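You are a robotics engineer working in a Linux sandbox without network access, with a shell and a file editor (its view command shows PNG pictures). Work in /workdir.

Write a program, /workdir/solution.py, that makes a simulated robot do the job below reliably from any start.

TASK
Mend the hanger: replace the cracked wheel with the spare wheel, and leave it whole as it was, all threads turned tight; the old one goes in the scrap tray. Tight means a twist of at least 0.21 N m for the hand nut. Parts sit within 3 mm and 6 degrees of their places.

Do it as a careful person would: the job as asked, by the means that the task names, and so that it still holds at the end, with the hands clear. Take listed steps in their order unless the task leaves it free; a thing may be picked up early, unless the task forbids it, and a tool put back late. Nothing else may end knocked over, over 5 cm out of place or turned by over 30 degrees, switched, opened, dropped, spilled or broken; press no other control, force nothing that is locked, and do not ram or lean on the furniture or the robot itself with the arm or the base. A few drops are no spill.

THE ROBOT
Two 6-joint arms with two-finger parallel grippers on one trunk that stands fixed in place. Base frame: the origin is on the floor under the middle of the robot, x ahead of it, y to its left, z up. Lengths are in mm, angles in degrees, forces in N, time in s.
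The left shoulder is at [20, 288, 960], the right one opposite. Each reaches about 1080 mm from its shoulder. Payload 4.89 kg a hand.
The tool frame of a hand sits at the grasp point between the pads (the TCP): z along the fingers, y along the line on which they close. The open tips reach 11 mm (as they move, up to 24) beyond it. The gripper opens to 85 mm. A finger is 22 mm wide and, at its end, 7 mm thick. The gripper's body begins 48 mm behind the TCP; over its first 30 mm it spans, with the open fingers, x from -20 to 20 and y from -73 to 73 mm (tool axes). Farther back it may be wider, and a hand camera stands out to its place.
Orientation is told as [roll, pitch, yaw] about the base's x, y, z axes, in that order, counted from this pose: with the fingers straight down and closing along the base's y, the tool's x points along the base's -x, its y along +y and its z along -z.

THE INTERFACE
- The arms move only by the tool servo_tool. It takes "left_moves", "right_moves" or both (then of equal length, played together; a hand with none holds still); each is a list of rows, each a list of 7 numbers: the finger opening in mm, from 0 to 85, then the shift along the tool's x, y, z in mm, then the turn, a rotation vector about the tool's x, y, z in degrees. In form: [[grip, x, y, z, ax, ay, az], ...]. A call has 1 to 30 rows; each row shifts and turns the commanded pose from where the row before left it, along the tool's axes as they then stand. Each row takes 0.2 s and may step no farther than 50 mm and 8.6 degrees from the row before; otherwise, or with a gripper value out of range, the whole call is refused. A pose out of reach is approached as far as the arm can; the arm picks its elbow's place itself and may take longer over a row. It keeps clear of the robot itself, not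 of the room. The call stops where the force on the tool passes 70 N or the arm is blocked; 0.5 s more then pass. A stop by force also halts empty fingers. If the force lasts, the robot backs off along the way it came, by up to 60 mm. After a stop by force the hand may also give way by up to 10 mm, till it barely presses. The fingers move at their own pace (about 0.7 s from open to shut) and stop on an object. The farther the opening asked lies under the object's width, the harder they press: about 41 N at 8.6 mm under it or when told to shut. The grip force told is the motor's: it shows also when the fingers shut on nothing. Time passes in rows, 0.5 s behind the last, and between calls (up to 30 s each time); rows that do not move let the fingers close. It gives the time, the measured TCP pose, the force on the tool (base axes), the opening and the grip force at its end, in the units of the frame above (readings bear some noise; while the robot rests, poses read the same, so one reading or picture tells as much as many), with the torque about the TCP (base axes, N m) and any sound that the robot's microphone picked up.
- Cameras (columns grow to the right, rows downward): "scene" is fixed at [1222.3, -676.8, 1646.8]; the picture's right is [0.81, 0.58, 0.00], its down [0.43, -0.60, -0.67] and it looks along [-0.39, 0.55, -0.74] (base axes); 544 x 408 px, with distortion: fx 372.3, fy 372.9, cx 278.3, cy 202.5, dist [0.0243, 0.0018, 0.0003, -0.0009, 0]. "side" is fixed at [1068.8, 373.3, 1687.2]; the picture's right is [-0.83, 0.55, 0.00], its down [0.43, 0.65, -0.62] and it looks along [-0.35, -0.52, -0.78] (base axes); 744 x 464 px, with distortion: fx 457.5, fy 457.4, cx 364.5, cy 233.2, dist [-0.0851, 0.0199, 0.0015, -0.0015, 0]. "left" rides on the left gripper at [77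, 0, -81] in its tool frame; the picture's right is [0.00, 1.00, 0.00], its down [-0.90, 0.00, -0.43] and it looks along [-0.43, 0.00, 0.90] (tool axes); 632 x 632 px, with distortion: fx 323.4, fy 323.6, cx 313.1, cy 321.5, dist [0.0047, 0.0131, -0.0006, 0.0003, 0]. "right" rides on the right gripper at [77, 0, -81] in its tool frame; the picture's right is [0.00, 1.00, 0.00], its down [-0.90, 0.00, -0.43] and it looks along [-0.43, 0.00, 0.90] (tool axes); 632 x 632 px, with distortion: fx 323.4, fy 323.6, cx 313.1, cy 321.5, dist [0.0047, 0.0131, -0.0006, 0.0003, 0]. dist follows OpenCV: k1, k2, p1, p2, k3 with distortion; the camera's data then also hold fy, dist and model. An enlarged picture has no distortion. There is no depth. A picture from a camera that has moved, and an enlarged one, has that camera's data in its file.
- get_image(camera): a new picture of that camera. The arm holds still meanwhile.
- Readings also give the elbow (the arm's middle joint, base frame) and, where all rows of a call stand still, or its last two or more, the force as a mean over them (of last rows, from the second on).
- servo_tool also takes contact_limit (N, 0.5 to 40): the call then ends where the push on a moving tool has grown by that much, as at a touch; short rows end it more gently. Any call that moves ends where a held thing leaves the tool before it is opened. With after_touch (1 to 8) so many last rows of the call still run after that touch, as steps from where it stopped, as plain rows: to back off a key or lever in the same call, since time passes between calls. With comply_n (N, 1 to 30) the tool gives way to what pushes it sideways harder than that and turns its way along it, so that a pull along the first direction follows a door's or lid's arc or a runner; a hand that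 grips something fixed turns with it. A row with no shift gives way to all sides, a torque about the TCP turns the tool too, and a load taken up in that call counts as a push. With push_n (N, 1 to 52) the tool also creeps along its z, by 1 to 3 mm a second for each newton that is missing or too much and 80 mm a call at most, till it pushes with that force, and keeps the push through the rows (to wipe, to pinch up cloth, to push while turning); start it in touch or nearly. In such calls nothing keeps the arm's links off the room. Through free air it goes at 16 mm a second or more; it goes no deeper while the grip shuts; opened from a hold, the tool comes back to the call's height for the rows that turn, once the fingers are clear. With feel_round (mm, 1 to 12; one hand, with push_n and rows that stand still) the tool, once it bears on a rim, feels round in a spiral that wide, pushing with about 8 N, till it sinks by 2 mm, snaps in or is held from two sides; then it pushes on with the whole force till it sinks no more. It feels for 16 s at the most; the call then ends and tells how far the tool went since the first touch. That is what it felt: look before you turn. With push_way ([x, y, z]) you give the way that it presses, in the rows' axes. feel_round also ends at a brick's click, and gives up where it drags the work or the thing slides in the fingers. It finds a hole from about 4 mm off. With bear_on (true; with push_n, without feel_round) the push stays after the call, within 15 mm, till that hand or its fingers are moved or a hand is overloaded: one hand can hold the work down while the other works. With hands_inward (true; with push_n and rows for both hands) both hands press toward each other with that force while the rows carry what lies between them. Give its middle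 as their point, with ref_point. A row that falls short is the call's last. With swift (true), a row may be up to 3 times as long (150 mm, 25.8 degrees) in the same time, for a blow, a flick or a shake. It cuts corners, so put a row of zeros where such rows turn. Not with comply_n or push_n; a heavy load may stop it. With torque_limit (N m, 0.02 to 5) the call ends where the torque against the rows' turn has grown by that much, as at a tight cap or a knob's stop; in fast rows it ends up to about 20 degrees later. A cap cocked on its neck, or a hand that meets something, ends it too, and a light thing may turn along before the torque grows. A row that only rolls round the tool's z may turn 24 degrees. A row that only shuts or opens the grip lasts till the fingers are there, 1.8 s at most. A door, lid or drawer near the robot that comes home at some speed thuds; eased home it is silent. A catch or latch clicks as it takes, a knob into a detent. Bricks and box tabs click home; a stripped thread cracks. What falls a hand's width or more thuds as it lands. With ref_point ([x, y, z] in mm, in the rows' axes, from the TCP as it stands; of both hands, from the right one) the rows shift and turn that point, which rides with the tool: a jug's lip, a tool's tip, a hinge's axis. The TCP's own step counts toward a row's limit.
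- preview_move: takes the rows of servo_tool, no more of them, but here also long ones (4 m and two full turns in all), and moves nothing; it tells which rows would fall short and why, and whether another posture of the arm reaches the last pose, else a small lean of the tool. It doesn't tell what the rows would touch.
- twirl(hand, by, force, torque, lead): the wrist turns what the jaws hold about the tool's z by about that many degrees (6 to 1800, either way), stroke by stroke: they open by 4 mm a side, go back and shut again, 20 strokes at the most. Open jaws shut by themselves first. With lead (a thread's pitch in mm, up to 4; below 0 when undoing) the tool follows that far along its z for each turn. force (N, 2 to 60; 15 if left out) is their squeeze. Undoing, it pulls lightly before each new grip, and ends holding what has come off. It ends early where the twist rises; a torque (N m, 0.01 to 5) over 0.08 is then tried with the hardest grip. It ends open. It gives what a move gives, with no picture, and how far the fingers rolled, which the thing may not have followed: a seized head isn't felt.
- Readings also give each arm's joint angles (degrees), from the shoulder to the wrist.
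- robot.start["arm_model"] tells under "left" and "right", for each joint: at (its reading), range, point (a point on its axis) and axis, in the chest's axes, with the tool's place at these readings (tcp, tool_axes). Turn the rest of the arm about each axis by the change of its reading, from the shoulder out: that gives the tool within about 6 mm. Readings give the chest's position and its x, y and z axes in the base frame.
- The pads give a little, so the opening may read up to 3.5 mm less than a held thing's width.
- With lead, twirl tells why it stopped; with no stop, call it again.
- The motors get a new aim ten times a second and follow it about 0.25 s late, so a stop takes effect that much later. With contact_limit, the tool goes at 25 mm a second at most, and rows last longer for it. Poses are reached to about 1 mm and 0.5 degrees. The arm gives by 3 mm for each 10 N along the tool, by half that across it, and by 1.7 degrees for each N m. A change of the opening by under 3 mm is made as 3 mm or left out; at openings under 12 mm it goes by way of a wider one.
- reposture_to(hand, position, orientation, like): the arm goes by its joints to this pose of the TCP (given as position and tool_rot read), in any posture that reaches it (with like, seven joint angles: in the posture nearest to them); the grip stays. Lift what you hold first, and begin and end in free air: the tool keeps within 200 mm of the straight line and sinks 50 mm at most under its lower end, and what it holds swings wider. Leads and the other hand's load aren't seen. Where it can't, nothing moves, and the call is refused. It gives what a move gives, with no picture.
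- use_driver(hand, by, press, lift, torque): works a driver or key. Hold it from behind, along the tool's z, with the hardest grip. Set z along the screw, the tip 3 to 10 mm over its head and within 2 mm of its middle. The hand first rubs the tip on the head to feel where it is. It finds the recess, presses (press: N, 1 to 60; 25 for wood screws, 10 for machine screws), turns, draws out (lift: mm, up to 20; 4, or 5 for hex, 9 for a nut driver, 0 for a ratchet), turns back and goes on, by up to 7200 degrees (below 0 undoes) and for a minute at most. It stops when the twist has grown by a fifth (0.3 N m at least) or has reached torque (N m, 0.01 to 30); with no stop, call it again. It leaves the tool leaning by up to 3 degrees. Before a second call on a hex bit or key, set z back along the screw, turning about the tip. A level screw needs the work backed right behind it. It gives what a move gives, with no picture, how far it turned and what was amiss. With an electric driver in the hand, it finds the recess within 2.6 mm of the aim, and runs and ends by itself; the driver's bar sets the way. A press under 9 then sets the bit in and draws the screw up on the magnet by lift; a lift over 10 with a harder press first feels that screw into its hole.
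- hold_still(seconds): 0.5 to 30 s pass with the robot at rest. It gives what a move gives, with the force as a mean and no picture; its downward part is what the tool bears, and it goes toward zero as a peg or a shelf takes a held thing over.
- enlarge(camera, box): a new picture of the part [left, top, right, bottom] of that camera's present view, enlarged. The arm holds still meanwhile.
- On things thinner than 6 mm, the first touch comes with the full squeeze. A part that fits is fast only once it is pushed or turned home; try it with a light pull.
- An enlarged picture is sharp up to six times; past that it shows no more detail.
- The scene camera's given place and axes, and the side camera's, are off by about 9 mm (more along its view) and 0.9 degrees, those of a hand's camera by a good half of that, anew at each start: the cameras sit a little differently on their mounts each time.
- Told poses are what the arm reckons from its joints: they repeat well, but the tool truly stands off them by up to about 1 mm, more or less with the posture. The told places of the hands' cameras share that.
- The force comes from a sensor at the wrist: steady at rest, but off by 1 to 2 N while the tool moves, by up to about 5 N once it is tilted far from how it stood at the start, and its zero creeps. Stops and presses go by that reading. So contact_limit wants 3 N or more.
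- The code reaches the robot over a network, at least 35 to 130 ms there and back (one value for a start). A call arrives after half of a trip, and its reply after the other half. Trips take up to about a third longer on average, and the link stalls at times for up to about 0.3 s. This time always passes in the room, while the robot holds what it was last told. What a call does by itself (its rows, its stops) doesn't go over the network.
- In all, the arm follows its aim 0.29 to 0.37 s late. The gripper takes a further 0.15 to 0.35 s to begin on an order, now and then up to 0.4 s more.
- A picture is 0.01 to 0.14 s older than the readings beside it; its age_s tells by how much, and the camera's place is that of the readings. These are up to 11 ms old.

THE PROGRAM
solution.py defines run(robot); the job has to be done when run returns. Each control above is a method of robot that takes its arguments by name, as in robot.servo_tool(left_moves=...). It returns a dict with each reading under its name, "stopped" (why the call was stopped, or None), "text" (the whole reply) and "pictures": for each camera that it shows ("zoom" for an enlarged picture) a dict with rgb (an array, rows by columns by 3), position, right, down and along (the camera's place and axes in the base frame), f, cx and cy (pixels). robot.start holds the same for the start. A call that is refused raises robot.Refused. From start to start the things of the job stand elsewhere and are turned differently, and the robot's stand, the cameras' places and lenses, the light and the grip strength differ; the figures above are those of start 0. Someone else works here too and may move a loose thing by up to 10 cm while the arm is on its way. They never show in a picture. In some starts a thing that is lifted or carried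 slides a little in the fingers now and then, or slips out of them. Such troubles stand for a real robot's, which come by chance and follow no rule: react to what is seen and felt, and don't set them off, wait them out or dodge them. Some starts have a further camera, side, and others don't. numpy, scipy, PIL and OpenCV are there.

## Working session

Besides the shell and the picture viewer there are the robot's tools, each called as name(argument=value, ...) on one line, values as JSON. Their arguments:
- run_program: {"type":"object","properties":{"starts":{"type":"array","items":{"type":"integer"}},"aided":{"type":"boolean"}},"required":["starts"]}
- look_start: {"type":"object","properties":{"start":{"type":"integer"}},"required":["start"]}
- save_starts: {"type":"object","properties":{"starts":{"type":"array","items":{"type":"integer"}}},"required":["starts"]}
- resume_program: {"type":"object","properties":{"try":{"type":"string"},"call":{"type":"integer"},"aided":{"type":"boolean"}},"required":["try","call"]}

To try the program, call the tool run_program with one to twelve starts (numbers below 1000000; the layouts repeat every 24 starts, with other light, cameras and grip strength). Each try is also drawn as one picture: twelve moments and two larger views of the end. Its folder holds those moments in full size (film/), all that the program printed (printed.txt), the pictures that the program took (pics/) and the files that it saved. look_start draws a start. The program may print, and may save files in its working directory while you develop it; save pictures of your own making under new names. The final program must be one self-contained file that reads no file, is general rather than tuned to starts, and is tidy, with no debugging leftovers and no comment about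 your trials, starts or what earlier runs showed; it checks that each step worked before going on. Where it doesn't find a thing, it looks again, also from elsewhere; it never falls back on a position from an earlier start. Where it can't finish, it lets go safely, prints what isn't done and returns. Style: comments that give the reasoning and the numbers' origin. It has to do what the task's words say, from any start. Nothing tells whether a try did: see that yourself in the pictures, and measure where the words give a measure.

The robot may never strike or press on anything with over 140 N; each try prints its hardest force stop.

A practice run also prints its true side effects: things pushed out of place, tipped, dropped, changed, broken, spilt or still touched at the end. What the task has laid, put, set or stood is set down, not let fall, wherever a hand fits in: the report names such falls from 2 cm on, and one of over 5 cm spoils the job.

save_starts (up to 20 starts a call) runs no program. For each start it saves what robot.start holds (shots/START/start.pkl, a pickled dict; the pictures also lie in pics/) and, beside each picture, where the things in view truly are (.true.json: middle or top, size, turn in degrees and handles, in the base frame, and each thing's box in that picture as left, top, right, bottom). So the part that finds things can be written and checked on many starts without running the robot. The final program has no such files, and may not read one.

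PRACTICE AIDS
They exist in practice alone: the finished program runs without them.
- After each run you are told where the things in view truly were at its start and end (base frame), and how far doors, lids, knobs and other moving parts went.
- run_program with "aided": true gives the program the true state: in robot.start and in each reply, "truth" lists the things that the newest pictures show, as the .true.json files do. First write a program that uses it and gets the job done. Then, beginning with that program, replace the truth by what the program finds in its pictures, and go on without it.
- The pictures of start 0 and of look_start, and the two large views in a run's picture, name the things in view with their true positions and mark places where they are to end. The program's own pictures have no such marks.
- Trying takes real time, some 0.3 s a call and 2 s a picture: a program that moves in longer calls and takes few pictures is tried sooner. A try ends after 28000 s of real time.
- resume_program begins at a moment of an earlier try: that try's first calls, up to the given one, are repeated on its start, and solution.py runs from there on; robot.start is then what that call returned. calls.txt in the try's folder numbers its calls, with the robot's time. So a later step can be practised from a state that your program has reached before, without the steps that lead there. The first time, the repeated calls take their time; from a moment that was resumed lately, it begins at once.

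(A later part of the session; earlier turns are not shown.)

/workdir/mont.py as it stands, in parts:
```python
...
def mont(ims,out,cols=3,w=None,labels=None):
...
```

```bash
cd /workdir && cat src/2_vision.py && cat t_common.py lib0.py t1.py
```

```text
# ---------------------------------------------------------------- seeing

class Mount:
    """How the hand camera truly sits, relative to its told pose."""

    def __init__(self):
        self.error = Pose()


class View:
    """A picture, free of distortion, with the camera's pose."""

    def __init__(self, picture, mount, hand):
        self.mount, self.hand = mount, hand
        self.focus = np.array([picture["f"], picture.get("fy", picture["f"])], float)
        self.middle = np.array([picture["cx"], picture["cy"]], float)
        axes = np.column_stack([picture[key] for key in ("right", "down", "along")])
        self.told = Pose(picture["position"], Rotation.from_matrix(axes).as_matrix())
        self.rgb = np.ascontiguousarray(picture["rgb"], np.uint8)
        self.size = np.array(self.rgb.shape[1::-1])
        if picture.get("dist") is not None:
            lens = np.r_[np.c_[np.diag(self.focus), self.middle], [UP]]
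            maps = cv2.initUndistortRectifyMap(lens, np.array(picture["dist"], float), None,
                                               lens, tuple(self.size.tolist()), cv2.CV_32FC1)
            self.rgb = cv2.remap(self.rgb, *maps, cv2.INTER_CUBIC,
                                 borderMode=cv2.BORDER_REPLICATE)
        # In logarithms, exposure and colour cast only add constants. The channels are
        # lightness, red over green, green over blue; the 12 keeps grain down in the dark.
        mix = np.float32([[1 / 3, 1 / 3, 1 / 3], [1, -1, 0], [0, 1, -1]])
        soft = cv2.GaussianBlur(self.rgb.astype(np.float32), (0, 0), 0.8)
        self.tone = np.log(soft + 12) @ mix.T

    @property
    def camera(self):
        return self.told * self.mount.error

    def project(self, points):
        local = self.camera.inverse()(points)
        return self.middle + self.focus * local[..., :2] / np.maximum(local[..., 2:], 1.0)

    def rays(self, pixels):
        slopes = (np.asarray(pixels, float) - self.middle) / self.focus
        return np.concatenate([slopes, np.ones_like(slopes[..., :1])], -1) @ self.camera.R.T

    def on_level(self, pixels, z):
        rays, eye = self.rays(pixels), self.camera.p
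        return eye + rays * (z - eye[2]) / rays[..., 2:]

    def scale(self, point):
        """Pixels per mm at a point."""
        return self.focus[0] / max(self.camera.inverse()(point)[2], 1.0)

    def shows(self, pixels, border=4):
        return ((pixels > border) & (pixels < self.size - 1 - border)).all(-1)

    def sample(self, pixels):
        """Tones at a 2-D array of pixels."""
        return cv2.remap(self.tone, np.float32(pixels), None, cv2.INTER_LINEAR,
                         borderMode=cv2.BORDER_REPLICATE)

    def sees(self, points, others, own=None):
        """Which points are in the picture and hidden neither by the hand nor by things."""
        eye = self.camera.p
        seen = self.shows(self.project(points))
        for body in (self.hand, *others):
            if body is not own:
                seen[seen] = ~body.hides(points[seen], eye, 1.0)
        if own is not None:
            seen[seen] = ~own.hides(points[seen], eye, -0.15)
        return seen

    def edges(self, body, others):
        """A body's visible outline: its own points and their normals in the picture."""
        points, tangents = body.outline(self.camera.p)
        seen = self.sees(body.pose(points), others, body)
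        points, tangents = points[seen], tangents[seen]
        along = self.project(body.pose(points + 0.1 * tangents)) - self.project(body.pose(points))
        along /= norm(along)[:, None] + 1e-12
        return points, np.c_[along[:, 1], -along[:, 0]]


def contrast(step):
    """Size of a step in tone. Colour counts double: shadows mostly change the lightness."""
    return norm(step * np.float32([1, 2, 2]))


def nearest_edges(view, pixels, normals, reach):
    """Offset along each normal to the likeliest edge, and how far that edge is trusted."""
    steps = np.arange(-math.ceil(reach) - 2, math.ceil(reach) + 3)
    lines = pixels[:, None] + steps[None, :, None] * normals[:, None]
    aside = np.c_[normals[:, 1], -normals[:, 0]][:, None]
    profile = sum(view.sample(lines + k * aside) for k in (-1.5, 0, 1.5)) / 3
    strength = contrast(profile[:, 2:] - profile[:, :-2])
    before, here, after = strength[:, :-2], strength[:, 1:-1], strength[:, 2:]
    liking = (here >= before) * (here > after) * np.sqrt(here)
    liking *= np.exp(-0.7 * (steps[2:-2] / reach) ** 2)
    best = np.arange(len(pixels)), liking.argmax(1)
    bend = np.minimum(before[best] - 2 * here[best] + after[best], -1e-6)
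    offset = steps[2:-2][best[1]] + np.clip(0.5 * (before[best] - after[best]) / bend, -1, 1)
    return offset, (liking[best] > 0) * np.clip((here[best] - 0.03) / 0.12, 0, 1)


ON_BENCH = (0, 1, 5)            # freedoms, as indices into shift x, y, z and turn x, y, z
ROUND_ON_BENCH = (0, 1)
ANY_WAY = (0, 1, 2, 3, 4, 5)


def fit(views, bodies, others, freedoms, reaches=(3, 2, 1, 0.6), mount=None):
    """Shift the bodies (and the camera's mount) till their outlines lie on edges.

    Each round looks for edges within a shorter reach (mm). Returns the share of the
    visible outline that ends on an edge.
    """
    def apply(change, poses, error):
        for k, (body, pose) in enumerate(zip(bodies, poses)):
            full = np.zeros(6)
            full[list(freedoms)] = change[k * len(freedoms):(k + 1) * len(freedoms)]
            body.pose = Pose(pose.p + full[:3], turn(full[3:]) @ pose.R)
        if mount:
            mount.error = error * Pose(change[-6:-3], turn(change[-3:]))

    def misses(marks):
        return np.concatenate([((view.project(body.pose(points)) - goals) * across).sum(1)
                               for view, body, points, goals, across in marks])

    count = len(bodies) * len(freedoms) + (6 if mount else 0)
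    for reach in reaches:
        marks, trust, slack = [], [], []
        for view in views:
            for body in bodies:
                points, normals = view.edges(body, [*others, *bodies])
                if len(points):
                    scale = view.scale(body.pose.p)
                    pixels, span = view.project(body.pose(points)), max(reach * scale, 2.0)
                    offset, weight = nearest_edges(view, pixels, normals, span)
                    marks.append((view, body, points, pixels + offset[:, None] * normals,
                                  normals / scale))
                    trust.append(weight)
                    slack.append(np.full(len(points), span / scale))
        if sum(map(len, trust)) < 12:
            return 0.0
        trust, slack = np.concatenate(trust), np.concatenate(slack)
        state = [body.pose for body in bodies], mount and mount.error
        start, slopes = misses(marks), []
        for nudge in 0.01 * np.eye(count):
            apply(nudge, *state)
            slopes.append((misses(marks) - start) / 0.01)
        slopes, miss = np.array(slopes).T, start
        for softness in (1.0, 0.5, 0.3, 0.25, 0.25):
            weighted = slopes.T * trust / (1 + (miss / (softness * slack)) ** 2) * (reach / slack)
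            change = -np.linalg.solve(weighted @ slopes + 0.02 * np.eye(count), weighted @ start)
            miss = start + slopes @ change
        apply(change, *state)
    return float(np.mean((np.abs(miss) < 0.6 * slack) & (trust > 0.15)))


def level_grid(x0, x1, y0, y1, z, step):
    x, y = np.meshgrid(np.arange(x0, x1, step), np.arange(y0, y1, step), indexing="ij")
    return np.dstack([x, y, np.full(x.shape, float(z))])


import pickle,glob,json,cv2,numpy as np
def loadpic(f):
    c=json.load(open(f[:-4]+'.json')); c['rgb']=cv2.imread(f)[...,::-1]; return c
def draw(v,bodies,others=(),k=1):
    im=cv2.resize(np.ascontiguousarray(v.rgb[...,::-1]),None,fx=k,fy=k,interpolation=cv2.INTER_CUBIC)
    im=(255*(im/255.)**0.7).astype(np.uint8)
    for b in bodies:
        p,n=v.edges(b,[*others,*bodies])
        for u in v.project(b.pose(p)): cv2.circle(im,tuple(np.round(((u+.5)*k-.5)*16).astype(int).tolist()),16,(0,255,0),-1,cv2.LINE_AA,4)
    return im
import numpy as np, cv2, math
from scipy.spatial.transform import Rotation as Rot
DOWN=np.diag([-1.,1.,-1.])
def rot_of(rpy): return Rot.from_euler('xyz',rpy,degrees=True).as_matrix()@DOWN
class Bot:
    def __init__(s,robot):
        s.r=robot; s.last=dict(robot.start)
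    def call(s,name,**k):
        o=getattr(s.r,name)(**k)
        s.last.update(o); return o
    def pose(s,h): return np.array(s.last[h+'_position'],float),rot_of(s.last[h+'_tool_rot'])
    def rows(s,h,p,R,grip,step=40,ang=8,start=None):
        p0,R0=start or s.pose(h)
        rv=Rot.from_matrix(R0.T@R).as_rotvec(degrees=True)
        d=np.array(p,float)-p0
        n=max(1,math.ceil(np.linalg.norm(d)/step),math.ceil(np.linalg.norm(rv)/ang))
        out=[]
        for i in range(n):
            Ri=R0@Rot.from_rotvec(rv*i/n,degrees=True).as_matrix()
            out.append([float(grip),*map(float,Ri.T@d/n),*map(float,rv/n)])
        return out
    def go(s,h,p,rpy,grip,step=40,quiet=False,**k):
        rows=s.rows(h,p,rot_of(rpy),grip,step)
        for i in range(0,len(rows),30):
            o=s.call('servo_tool',**{h+'_moves':rows[i:i+30]},**k)
            if o['stopped']: break
        if not quiet: s.show(h,'go %s'%np.round(p,1))
        return o
    def show(s,h,tag=''):
        l=s.last
        print(tag,'t',l['t'],l[h+'_position'],l[h+'_tool_rot'],'F',l[h+'_force'],'T',l[h+'_torque'],'w',l[h+'_width'],l[h+'_gripper_force'],l['stopped'])
    def pic(s,h): return s.call('get_image',camera=h)['pictures'][h]
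    def zoom(s,h,box): return s.call('enlarge',camera=h,box=[int(b) for b in box])['pictures']['zoom']
def proj(c,P):
    d=np.atleast_2d(P)-c['position']
    z=d@c['along']
    return np.stack([c['cx']+c['f']*(d@c['right'])/z,c['cy']+c['f']*(d@c['down'])/z],-1)
def _fine(s,h,p,rpy,grip,tol=0.25,**k):
    s.go(h,p,rpy,grip,quiet=True,**k)
    for i in range(3):
        if np.linalg.norm(s.pose(h)[0]-p)<tol: break
        s.go(h,p,rpy,grip,quiet=True)
    s.show(h,'fine%d %s'%(i,np.round(p,1)))
Bot.fine=_fine
def _grip(s,h,w):
    s.call('servo_tool',**{h+'_moves':[[w,0,0,0,0,0,0]]*2}); s.show(h,'grip %s'%w)
Bot.grip=_grip
def _look(s,h,P,rad):
    c=s.pic(h)
    u=proj(c,P)[0]; r=rad*c['f']/np.linalg.norm(np.array(P)-c['position'])
    return s.zoom(h,[max(0,u[0]-r),max(0,u[1]-r),min(631,u[0]+r),min(631,u[1]+r)])
Bot.look=_look
def extra(o): return {k:v for k,v in o.items() if not k.startswith(('left','right','chest','text','truth','pictures'))}
import builtins
_log=open('log.txt','w')
def print(*a): builtins.print(*a,file=_log,flush=True)
exec(open('src/1_shapes.py').read()+open('src/2_vision.py').read())
from t_common import *; from mont import mont
class Body:
    def __init__(s,solids,pose): s.solids,s.pose=solids,pose
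    def outline(s,eye):
        e=s.pose.inverse()(eye); o=[q.outline(e) for q in s.solids if q.drawn]
        return np.concatenate([a for a,b in o]),np.concatenate([b for a,b in o])
    def hides(s,P,eye,g):
        i=s.pose.inverse(); return np.any([q.hides(i(P),i(eye),g) for q in s.solids],0)
nohand=Body([box(0,1,0,1,0,1)],Pose())
ims=[]
for f in sorted(glob.glob('runs/010*/data.pkl')):
    d,touch=pickle.load(open(f,'rb'))
    m=Mount(); V=[View(x[1],m,nohand) for x in d if x[0]=='Z']
    T=[t for t in d[-1][4] if t['name']=='side plate'][0]
    z=touch[0][2]-23.9-51
    P=flat([*T['centre'][:2],z],T['yaw'])
    nuts=Body([disc(30.2,56.6,67.4,x) for x in(-45,45)],P); pl=Body([box(-64,64,-15,15,43.3,50.7)],P)
    q=fit(V,[nuts],[],ON_BENCH,(10,8,6,4,3),m)
    pl.pose=nuts.pose
    q=fit(V,[nuts,pl],[],ON_BENCH,(2,1,.6,.6),m)
    print(f[9:16],round(q,2),z,nuts.pose.p.round(1),round(nuts.pose.yaw,1),pl.pose.p.round(1),T['centre'],m.error.p.round(1),Rotation.from_matrix(m.error.R).as_rotvec(degrees=True).round(2))
    if f[14:16] in('30',):
        g=nuts.pose(level_grid(-80,80,-95,35,5,.2)); 
        for v in V[1:]:
            o=cv2.remap(v.rgb[...,::-1].copy(),np.float32(v.project(g)),None,1).transpose(1,0,2).copy()
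            o[25::50,::2]=0;o[::2,::50]=0
            ims.append(o)
        ims=[ims[0],ims[2],draw(V[1],[nuts,pl]),draw(V[3],[nuts,pl])]
mont(ims,'/tmp/a.png',2)
```

```bash
cd /workdir && cat truth.py mont.py && cat solution.py && ls runs && ls start0/pics && cat t2.py t3.py
```

```text
import json,glob,pickle
def things(s):
    out=[]
    for f in sorted(glob.glob(f'shots/{s}/pics/*.true.json')):
        for t in json.load(open(f))['things']:
            t={k:v for k,v in t.items() if k!='box'}
            if t not in out: out.append(t)
    return out
if __name__=='__main__':
  for s in range(2,24):
    st=pickle.load(open(f'shots/{s}/start.pkl','rb'))
    print('==',s,len(st['pictures']))
    o=[]
    for t in sorted(things(s),key=lambda t:t['name']):
        if 'size' not in t: o.append(str(t)); continue
        if 'centre' in t and (t['name'] not in ('bronze bush','hand nut','wheel','side plate')): o.append(' '.join(map(str,[t['name'][:7],*[int(x) for x in t['centre'][:2]],'y',int(t['yaw'])]))+ (f" {t['size']} z{t['foot_top_z'][0]}" if t['name'] in('hanger frame',) and (t['size']!=[144,103,65] or t['foot_top_z'][0]!=860) else ''))
    print(' ; '.join(o))
import sys,cv2,numpy as np
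def mont(ims,out,cols=3,w=None,labels=None):
    ims=[cv2.imread(i) if isinstance(i,str) else i for i in ims]
    if w: ims=[cv2.resize(i,(w,int(i.shape[0]*w/i.shape[1])),interpolation=cv2.INTER_AREA if w<i.shape[1] else cv2.INTER_CUBIC) for i in ims]
    H=max(i.shape[0] for i in ims);W=max(i.shape[1] for i in ims)
    rows=(len(ims)+cols-1)//cols
    M=np.zeros((H*rows,W*cols,3),np.uint8)
    for k,i in enumerate(ims):
        i=i.copy()
        if labels: cv2.putText(i,str(labels[k]),(4,16),0,0.55,(0,255,255),2)
        M[k//cols*H:k//cols*H+i.shape[0],k%cols*W:k%cols*W+i.shape[1]]=i
    cv2.imwrite(out,M)
if __name__=='__main__':
    mont(sys.argv[4:],sys.argv[1],int(sys.argv[2]),int(sys.argv[3]) or None,[a.split('/')[-1][:-4] for a in sys.argv[4:]])
import numpy as np, cv2, math
from scipy.spatial.transform import Rotation as Rot
DOWN=np.diag([-1.,1.,-1.])
def rot_of(rpy): return Rot.from_euler('xyz',rpy,degrees=True).as_matrix()@DOWN
class Bot:
    def __init__(s,robot):
        s.r=robot; s.last=dict(robot.start)
    def call(s,name,**k):
        o=getattr(s.r,name)(**k)
        s.last.update(o); return o
    def pose(s,h): return np.array(s.last[h+'_position'],float),rot_of(s.last[h+'_tool_rot'])
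    def rows(s,h,p,R,grip,step=40,ang=8,start=None):
        p0,R0=start or s.pose(h)
        rv=Rot.from_matrix(R0.T@R).as_rotvec(degrees=True)
        d=np.array(p,float)-p0
        n=max(1,math.ceil(np.linalg.norm(d)/step),math.ceil(np.linalg.norm(rv)/ang))
        out=[]
        for i in range(n):
            Ri=R0@Rot.from_rotvec(rv*i/n,degrees=True).as_matrix()
            out.append([float(grip),*map(float,Ri.T@d/n),*map(float,rv/n)])
        return out
    def go(s,h,p,rpy,grip,step=40,quiet=False,**k):
        rows=s.rows(h,p,rot_of(rpy),grip,step)
        for i in range(0,len(rows),30):
            o=s.call('servo_tool',**{h+'_moves':rows[i:i+30]},**k)
            if o['stopped']: break
        if not quiet: s.show(h,'go %s'%np.round(p,1))
        return o
    def show(s,h,tag=''):
        l=s.last
        print(tag,'t',l['t'],l[h+'_position'],l[h+'_tool_rot'],'F',l[h+'_force'],'T',l[h+'_torque'],'w',l[h+'_width'],l[h+'_gripper_force'],l['stopped'])
    def pic(s,h): return s.call('get_image',camera=h)['pictures'][h]
    def zoom(s,h,box): return s.call('enlarge',camera=h,box=[int(b) for b in box])['pictures']['zoom']
def proj(c,P):
    d=np.atleast_2d(P)-c['position']
    z=d@c['along']
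    return np.stack([c['cx']+c['f']*(d@c['right'])/z,c['cy']+c['f']*(d@c['down'])/z],-1)
def _fine(s,h,p,rpy,grip,tol=0.25,**k):
    s.go(h,p,rpy,grip,quiet=True,**k)
    for i in range(3):
        if np.linalg.norm(s.pose(h)[0]-p)<tol: break
        s.go(h,p,rpy,grip,quiet=True)
    s.show(h,'fine%d %s'%(i,np.round(p,1)))
Bot.fine=_fine
def _grip(s,h,w):
    s.call('servo_tool',**{h+'_moves':[[w,0,0,0,0,0,0]]*2}); s.show(h,'grip %s'%w)
Bot.grip=_grip
def _look(s,h,P,rad):
    c=s.pic(h)
    u=proj(c,P)[0]; r=rad*c['f']/np.linalg.norm(np.array(P)-c['position'])
    return s.zoom(h,[max(0,u[0]-r),max(0,u[1]-r),min(631,u[0]+r),min(631,u[1]+r)])
Bot.look=_look
def extra(o): return {k:v for k,v in o.items() if not k.startswith(('left','right','chest','text','truth','pictures'))}
import builtins
_log=open('log.txt','w')
def print(*a): builtins.print(*a,file=_log,flush=True)
import time
def run(robot):
    b=Bot(robot)
    h='right'; t0=time.time()
    def tr(*n): return [(t['centre'],t['yaw']) for t in b.last['truth'] if t['name'] in n][:3]
    def seq(step,n,lim):
        out=[]
        for k in range(n):
            o=b.call('servo_tool',right_moves=[[20,0,0,0,0,0,step]])
            out.append((round(o['right_tool_rot'][2]),o['right_torque'][2]))
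            if abs(o['right_torque'][2])>lim or o['stopped']: break
        print(out,extra(o)); b.pic(h); print(tr('hand nut','hanger frame'),o['left_force'],o['right_force'],'real',time.time()-t0)
    N=[799,-32]
    b.go(h,[792,-76,970],[0,0,-50],45,quiet=True)
    b.go(h,[*N,965],[0,0,-120],45,quiet=True)
    b.fine(h,[*N,939],[0,0,-120],45)
    b.grip(h,20)
    o=b.call('servo_tool',right_moves=[[20,0,0,1,0,0,0]]*6); b.show(h)
    seq(-4,10,1)
    seq(4,20,.5)
    o=b.call('servo_tool',right_moves=[[20,0,0,-3,0,0,0]]*2); b.show(h)
    b.grip(h,45)
    b.go(h,[*N,965],[0,0,-120],45,quiet=True)
    N=[785,-120.6]
    b.go(h,[*N,965],[0,0,-120],45,quiet=True)
    b.fine(h,[*N,939],[0,0,-120],45)
    az=-35; R=rot_of([0,-30,az]); d=R[:,2]
    T=np.array([725,-65.5,865+5.5])-d*23.4
    b.go('left',T+[-30,20,100],[0,-30,az],14)
    b.go('left',T+[0,0,8],[0,-30,az],14)
    b.go('left',T-[0,0,5],[0,-30,az],14,step=2,contact_limit=4)
    o=b.call('servo_tool',left_moves=[[14,0,0,0,0,0,0]]*5,push_n=20,push_way=[float(v) for v in R.T@[0,0,-1]],bear_on=True)
    b.show('left'); print('real',time.time()-t0)
    b.grip(h,20)
    seq(-4,10,1)
    seq(4,20,.75)
    seq(-4,6,1)
    b.grip(h,45)
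    print(robot.preview_move(right_moves=[[45,0,0,0,0,0,-20]]*10)['text'])
003_start0
004_start0
005_start0
006_start0
007_start0
008_start0
009_start24
010_start25
010_start27
010_start30
010_start35
010_start36
010_start45
011_start25
000_left.json
000_left.png
000_right.json
000_right.png
000_scene.json
000_scene.png
000_side.json
000_side.png
exec(open('src/1_shapes.py').read()+open('src/2_vision.py').read())
from t_common import *; from mont import mont
CAM=Pose([77,0,-81.4],Rotation.from_matrix(np.array([[0,1,0],[-.9035,0,-.4286],[-.4286,0,.9035]]).T).as_matrix())
m=Mount()
def V(f,w):
    v=View(loadpic('runs/'+f+'.png'),m,None); v.hand=Body(hand_kind(w),v.told*CAM.inverse()); return v
F=Body(FRAME,flat([830.3,-103.2,860],-90.6))
def on(k,i): return Body(k,F.pose*Pose([STUDS[i],0,k.seat]))
vs=[V('006_start0/pics/169_zoom',58),V('006_start0/pics/167_zoom',58),V('006_start0/pics/152_right',75),V('005_start0/pics/088_zoom',45),V('005_start0/pics/099_right',30),V('006_start0/pics/108_right',45)]
oth=[on(WHEEL,0),on(WHEEL,1),on(BUSH,1),on(COLLAR,1)]
N=Body(Kind('n',[disc(30.2,56.6,67.4,x) for x in(-45,45)]),F.pose)
fit([V('004_start0/pics/035_right',50)],[N],[],(),(10,8,6,4,3),m); print(m.error.p)
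print(fit(vs,[F],oth,ON_BENCH,(3,2,1,.6),m),F.pose.p,F.pose.yaw,m.error.p)
ims=[]
def show(f,w,bs,fr=(0,1)):
    v=V(f,w)
    if callable(bs): bs=bs(v)
    for b in bs:
        if b is not F: print(f[-8:],b.kind.name,round(fit([v],[b],bs,fr,(2,1,.6,.4)),2),b.pose.p.round(2),round(b.pose.tilt,1))
    ims.append(draw(v,bs+[v.hand]))
held=lambda k,dz:(lambda v:[Body(k,Pose(v.hand.pose.p+[0,0,dz]))])
show('006_start0/pics/167_zoom',58,[F])
show('006_start0/pics/109_zoom',45,[F,on(WHEEL,0),on(BUSH,0),on(COLLAR,0)])
show('006_start0/pics/153_zoom',75,[F,on(WHEEL,0)])
show('006_start0/pics/117_zoom',22,held(COLLAR,-26),(0,1,2,4))
show('006_start0/pics/139_zoom',30,held(BUSH,-43.5),(0,1,2,4))
show('005_start0/pics/053_zoom',30,held(NUT,-30.4),(0,1,2,4))
mont(ims,'/tmp/a.png',3)
exec(open('src/1_shapes.py').read()+open('src/2_vision.py').read())
from t_common import *; from mont import mont
import time
ims=[];ims2=[];ims3=[]
for f in sorted(glob.glob('runs/010*/data.pkl')):
    d,touch=pickle.load(open(f,'rb'))
    m=Mount(); A=[View(x[1],m,Body(hand_kind(x[3]),Pose(*x[2]))) for x in d]
    tr={t['name']:t for x in d for t in x[4] if 'centre' in t}
    T=tr['side plate']; z=touch[0][2]-23.9-51
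    P=flat([*T['centre'][:2],z],T['yaw'])
    N=Body(Kind('n',[disc(30.2,56.6,67.4,x) for x in(-45,45)]),P)
    fit(A[4::2],[N],[],ON_BENCH,(10,8,6,4,3,2,1),m); P=N.pose
    def ring(v,c,r,a=np.arange(0,6.28,.3)): return np.median(v.sample(v.project(np.array(c)+np.c_[r*np.cos(a),r*np.sin(a),0*a])[None])[0],0)
    for v in (A[1],A[3],A[6]):
        w=ring(v,P([0,-30,0]),95); o=[w]
        for c,r in ((P([45,0,68]),10),(P([0,0,51]),10),(P([0,-58,5]),17),(P([-45,-20,26]),4),(P([45,-20,26]),4),(np.add(tr['spare wheel']['centre'],[0,0,9]),20),(tr['scrap tray']['centre'],30)): o.append(ring(v,c,r)-w)
        print(f[14:16],' | '.join(' '.join('%4d'%(100*x) for x in t) for t in o))
    t0=time.time()
    full=[A[i] for i in (0,1,2,3,5,7)]
    sift=cv2.SIFT_create(contrastThreshold=0.02)
    F=[]
    for v in full[:4]:
        k,ds=sift.detectAndCompute(cv2.cvtColor(v.rgb,cv2.COLOR_RGB2GRAY),None); F.append((np.array([q.pt for q in k]),ds))
    pts=[]
    for i in range(4):
        for j in range(i):
            mm=[a for a,b in cv2.BFMatcher().knnMatch(F[i][1],F[j][1],2) if a.distance<.8*b.distance]
            r1=full[i].rays(F[i][0][[a.queryIdx for a in mm]]); r2=full[j].rays(F[j][0][[a.trainIdx for a in mm]])
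            n=np.cross(r1,r2); b=full[j].camera.p-full[i].camera.p
            gap=np.abs(n@b)/norm(n); t=(np.cross(b,r2)*n).sum(1)/norm(n)**2
            pts.append((full[i].camera.p+r1*t[:,None])[(gap<1.5)&(t>100)])
    pts=np.concatenate(pts); t1=time.time()
    g=level_grid(500,1150,-600,350,z,2)
    o=cv2.remap(A[1].rgb[...,::-1].copy(),np.float32(A[1].project(g)),None,1)
    def plot(o,pts):
        o=o.copy()
        for p in pts[pts[:,2]>z+12]:
            cv2.circle(o,(int((p[1]+600)/2),int((p[0]-500)/2)),1,cv2.applyColorMap(np.uint8([[min(255,(p[2]-z)*.9)]]),cv2.COLORMAP_JET)[0,0].tolist(),-1)
        return o
    ims.append(plot(o,pts))
    # sparse sweep
    pts=[]
    H=z+np.arange(-120,300,3.)
    pat=np.array([(a,b) for a in range(-4,5,2) for b in range(-4,5,2)])*1.3
    def nz(a): a=a-a.mean(-1,keepdims=True); return a/(norm(a)[...,None]+.02)
    for v in full[:3]:
        L=v.tone[...,0].copy()
        c=cv2.goodFeaturesToTrack(L[:370],500,0.002,7)[:,0]
        px=c[:,None]+pat; ref=nz(cv2.remap(L,np.float32(px),None,1))
        sc=[]
        for u in full[:4]:
            if u is v: continue
            Lu=u.tone[...,0].copy(); s=[]
            for h in H:
                q=u.project(v.on_level(px,h)); s.append((nz(cv2.remap(Lu,np.float32(q),None,1))*ref).sum(-1)*u.shows(q[:,12]))
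            sc.append(s)
        sc=np.sort(sc,0)[-2:].mean(0); k=sc.argmax(0); ok=sc.max(0)>.72
        pts.append(v.on_level(c,H[k][:,None])[ok])
    ims2.append(plot(o,np.concatenate(pts))); print('   time',t1-t0,time.time()-t1)
mont(ims[:3]+ims2[:3]+ims[3:]+ims2[3:],'/tmp/a.png',3,600)
```

View /workdir/start0/pics/000_scene.png

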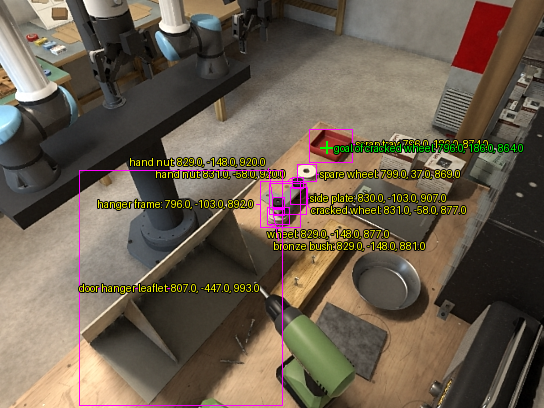

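```bash
cd /workdir && python3 truth.py | cut -c1-420 && cat > /tmp/v.py <<'E'
import pickle,glob,sys
sys.path.insert(0,'/workdir')
from mont import mont
ims=[]
for s in (25,27,30):
    d,t=pickle.load(open(f'runs/010_start{s}/data.pkl','rb'))
    ims+=[d[i][1]['rgb'][...,::-1] for i in (0,1,2,3)]
mont(ims,'/tmp/a.png',4,480)
E
python3 /tmp/v.py; nproc
```

```text
== 2 4
cracked 733 -102 y -92 ; door ha 665 -623 y -88 ; hanger  698 -146 y -92 ; {'name': 'kitchen scale tare button', 'centre': [829.0, -155.0, 879.0], 'handles': [[829.0, -155.0, 881.0]], 'moves': 'slides', 'axis': [0.0, 0.0, -1.0], 'now': -0.0, 'shut_open': [0.0, 2.0]} ; {'name': 'left started screw', 'centre': [845.0, -320.0, 917.0], 'moves': 'slides', 'axis': [0.0, 0.0, -1.0], 'now': 0.0, 'shut_open': [0.0, 22.0]} ; {
== 3 4
black c 819 -29 y -95 ; black c 812 -119 y -95 ; cracked 819 -29 y -95 ; door ha 817 -577 y -94 ; hanger  782 -71 y -95 ; scrap t 883 116 y -90 ; screw b 1007 128 y -86 ; spare w 866 -268 y -54
== 4 4
black c 805 -84 y -81 ; black c 819 -173 y -81 ; cracked 805 -84 y -81 ; door ha 815 -512 y -91 ; hanger  779 -133 y -81 ; scrap t 809 172 y -89 ; spare w 776 33 y 11
== 5 4
black c 703 -124 y -77 ; black c 724 -212 y -77 ; cracked 703 -124 y -77 ; door ha 713 -520 y -88 ; {'name': 'driver chuck', 'centre': [937.0, -488.0, 1050.0], 'moves': 'turns', 'axis': [-0.97, 0.26, 0.0], 'pivot': [943.0, -489.0, 1050.0], 'now': 0.0, 'shut_open': [0.0, 360.0]} ; hanger  681 -175 y -77 ; {'name': 'right started screw', 'centre': [895.0, -360.0, 917.0], 'moves': 'slides', 'axis': [0.0, 0.0, -1.0], 'no
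== 6 4
black c 837 -186 y -89 ; black c 838 -276 y -89 ; cracked 837 -186 y -89 ; door ha 823 -627 y -88 ; hanger  804 -231 y -89 ; spare w 930 -185 y -103
== 7 4
black c 842 -211 y -84 ; black c 851 -301 y -84 ; cracked 842 -211 y -84 ; hanger  813 -260 y -84 ; spare w 824 -117 y 70
== 8 4
black c 727 -54 y -72 ; black c 755 -140 y -72 ; cracked 727 -54 y -72 ; door ha 726 -440 y -91 ; hanger  709 -108 y -72 ; {'name': 'left started screw', 'centre': [895.0, -170.0, 917.0], 'moves': 'slides', 'axis': [0.0, 0.0, -1.0], 'now': 0.0, 'shut_open': [0.0, 22.0]} ; {'name': 'middle started screw', 'centre': [895.0, -240.0, 917.0], 'moves': 'slides', 'axis': [0.0, 0.0, -1.0], 'now': 0.0, 'shut_open': [0.0, 22.0
== 9 4
black c 703 -9 y -80 ; black c 719 -98 y -80 ; cracked 703 -9 y -80 ; door ha 721 -525 y -91 ; hanger  678 -59 y -80 ; {'name': 'left started screw', 'centre': [895.0, -170.0, 917.0], 'moves': 'slides', 'axis': [0.0, 0.0, -1.0], 'now': 0.0, 'shut_open': [0.0, 22.0]} ; {'name': 'middle started screw', 'centre': [895.0, -240.0, 917.0], 'moves': 'slides', 'axis': [0.0, 0.0, -1.0], 'now': 0.0, 'shut_open': [0.0, 22.0]} ;
== 10 4
black c 824 -208 y -108 ; cracked 852 -123 y -108 ; door ha 825 -560 y -92 ; hanger  806 -155 y -108 ; scrap t 781 141 y -67 ; spare w 897 7 y -166
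== 11 4
black c 864 -48 y -82 ; black c 877 -137 y -82 ; cracked 864 -48 y -82 ; door ha 873 -436 y -93 ; hanger  838 -98 y -82 ; scrap t 888 112 y -100 ; spare w 765 111 y -93
== 12 4
black c 800 -160 y -74 ; black c 825 -246 y -74 ; cracked 800 -160 y -74 ; door ha 776 -527 y -88 ; hanger  780 -212 y -74 ; {'name': 'middle started screw', 'centre': [945.0, -340.0, 917.0], 'moves': 'slides', 'axis': [0.0, 0.0, -1.0], 'now': 0.0, 'shut_open': [0.0, 22.0]} ; scrap t 798 71 y -107 ; spare w 753 -61 y 155
== 13 4
black c 814 -27 y -85 ; black c 822 -117 y -85 ; cracked 814 -27 y -85 ; door ha 764 -437 y -86 ; hanger  784 -75 y -85 ; scrap t 734 234 y -84 ; spare w 755 57 y 19
== 14 4
black c 847 -297 y -111 ; cracked 879 -213 y -111 ; door ha 813 -635 y -92 ; hanger  832 -243 y -111 ; scrap t 861 31 y -100 ; spare w 795 -98 y -93
== 15 4
black c 796 -216 y -86 ; black c 803 -306 y -86 ; cracked 796 -216 y -86 ; hanger  766 -264 y -86 ; scrap t 829 63 y -73 ; spare w 865 -89 y -114
== 16 4
black c 861 -118 y -83 ; cracked 850 -28 y -83 ; door ha 812 -480 y -90 ; hanger  822 -77 y -83 ; spare w 877 -211 y 164
== 17 4
black c 881 -195 y -64 ; cracked 841 -114 y -64 ; door ha 821 -597 y -93 ; hanger  831 -169 y -64 ; scrap t 863 79 y -98 ; spare w 740 24 y -124
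== 18 4
black c 726 -76 y -93 ; black c 721 -166 y -93 ; cracked 726 -76 y -93 ; door ha 714 -479 y -94 ; hanger  690 -119 y -93 ; {'name': 'kitchen scale tare button', 'centre': [879.0, -5.0, 879.0], 'handles': [[879.0, -5.0, 881.0]], 'moves': 'slides', 'axis': [0.0, 0.0, -1.0], 'now': -0.0, 'shut_open': [0.0, 2.0]} ; scrap t 773 70 y -19 ; screw b 907 229 y -86 ; spare w 627 43 y 74
== 19 4
black c 845 -72 y -101 ; black c 828 -160 y -101 ; cracked 845 -72 y -101 ; hanger  803 -109 y -101 ; spare w 725 32 y 80
== 20 4
black c 765 -165 y -97 ; black c 754 -254 y -97 ; cracked 765 -165 y -97 ; door ha 764 -615 y -93 ; hanger  726 -206 y -97 ; {'name': 'middle started screw', 'centre': [945.0, -340.0, 917.0], 'moves': 'slides', 'axis': [0.0, 0.0, -1.0], 'now': 0.0, 'shut_open': [0.0, 22.0]} ; {'name': 'right started screw', 'centre': [945.0, -410.0, 917.0], 'moves': 'slides', 'axis': [0.0, 0.0, -1.0], 'now': 0.0, 'shut_open': [0.0, 2
== 21 4
black c 695 -251 y -125 ; cracked 747 -178 y -125 ; door ha 722 -547 y -87 ; {'name': 'driver chuck', 'centre': [937.0, -538.0, 1050.0], 'moves': 'turns', 'axis': [-0.97, 0.26, 0.0], 'pivot': [943.0, -539.0, 1050.0], 'now': 0.0, 'shut_open': [0.0, 360.0]} ; hanger  694 -195 y -125 ; spare w 727 -39 y -134 ; thick s 865 -540 y -70 ; thick s 871 -575 y -20 ; thick s 877 -610 y 30
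== 22 4
black c 719 -158 y -93 ; cracked 724 -68 y -93 ; door ha 669 -461 y -94 ; hanger  688 -111 y -93 ; {'name': 'left started screw', 'centre': [845.0, -170.0, 917.0], 'moves': 'slides', 'axis': [0.0, 0.0, -1.0], 'now': 0.0, 'shut_open': [0.0, 22.0]} ; {'name': 'middle started screw', 'centre': [845.0, -240.0, 917.0], 'moves': 'slides', 'axis': [0.0, 0.0, -1.0], 'now': 0.0, 'shut_open': [0.0, 22.0]} ; {'name': 'right sta
== 23 4
black c 842 -122 y -71 ; black c 872 -207 y -71 ; cracked 842 -122 y -71 ; door ha 809 -503 y -91 ; hanger  825 -176 y -71 ; spare w 875 70 y 53
2
```

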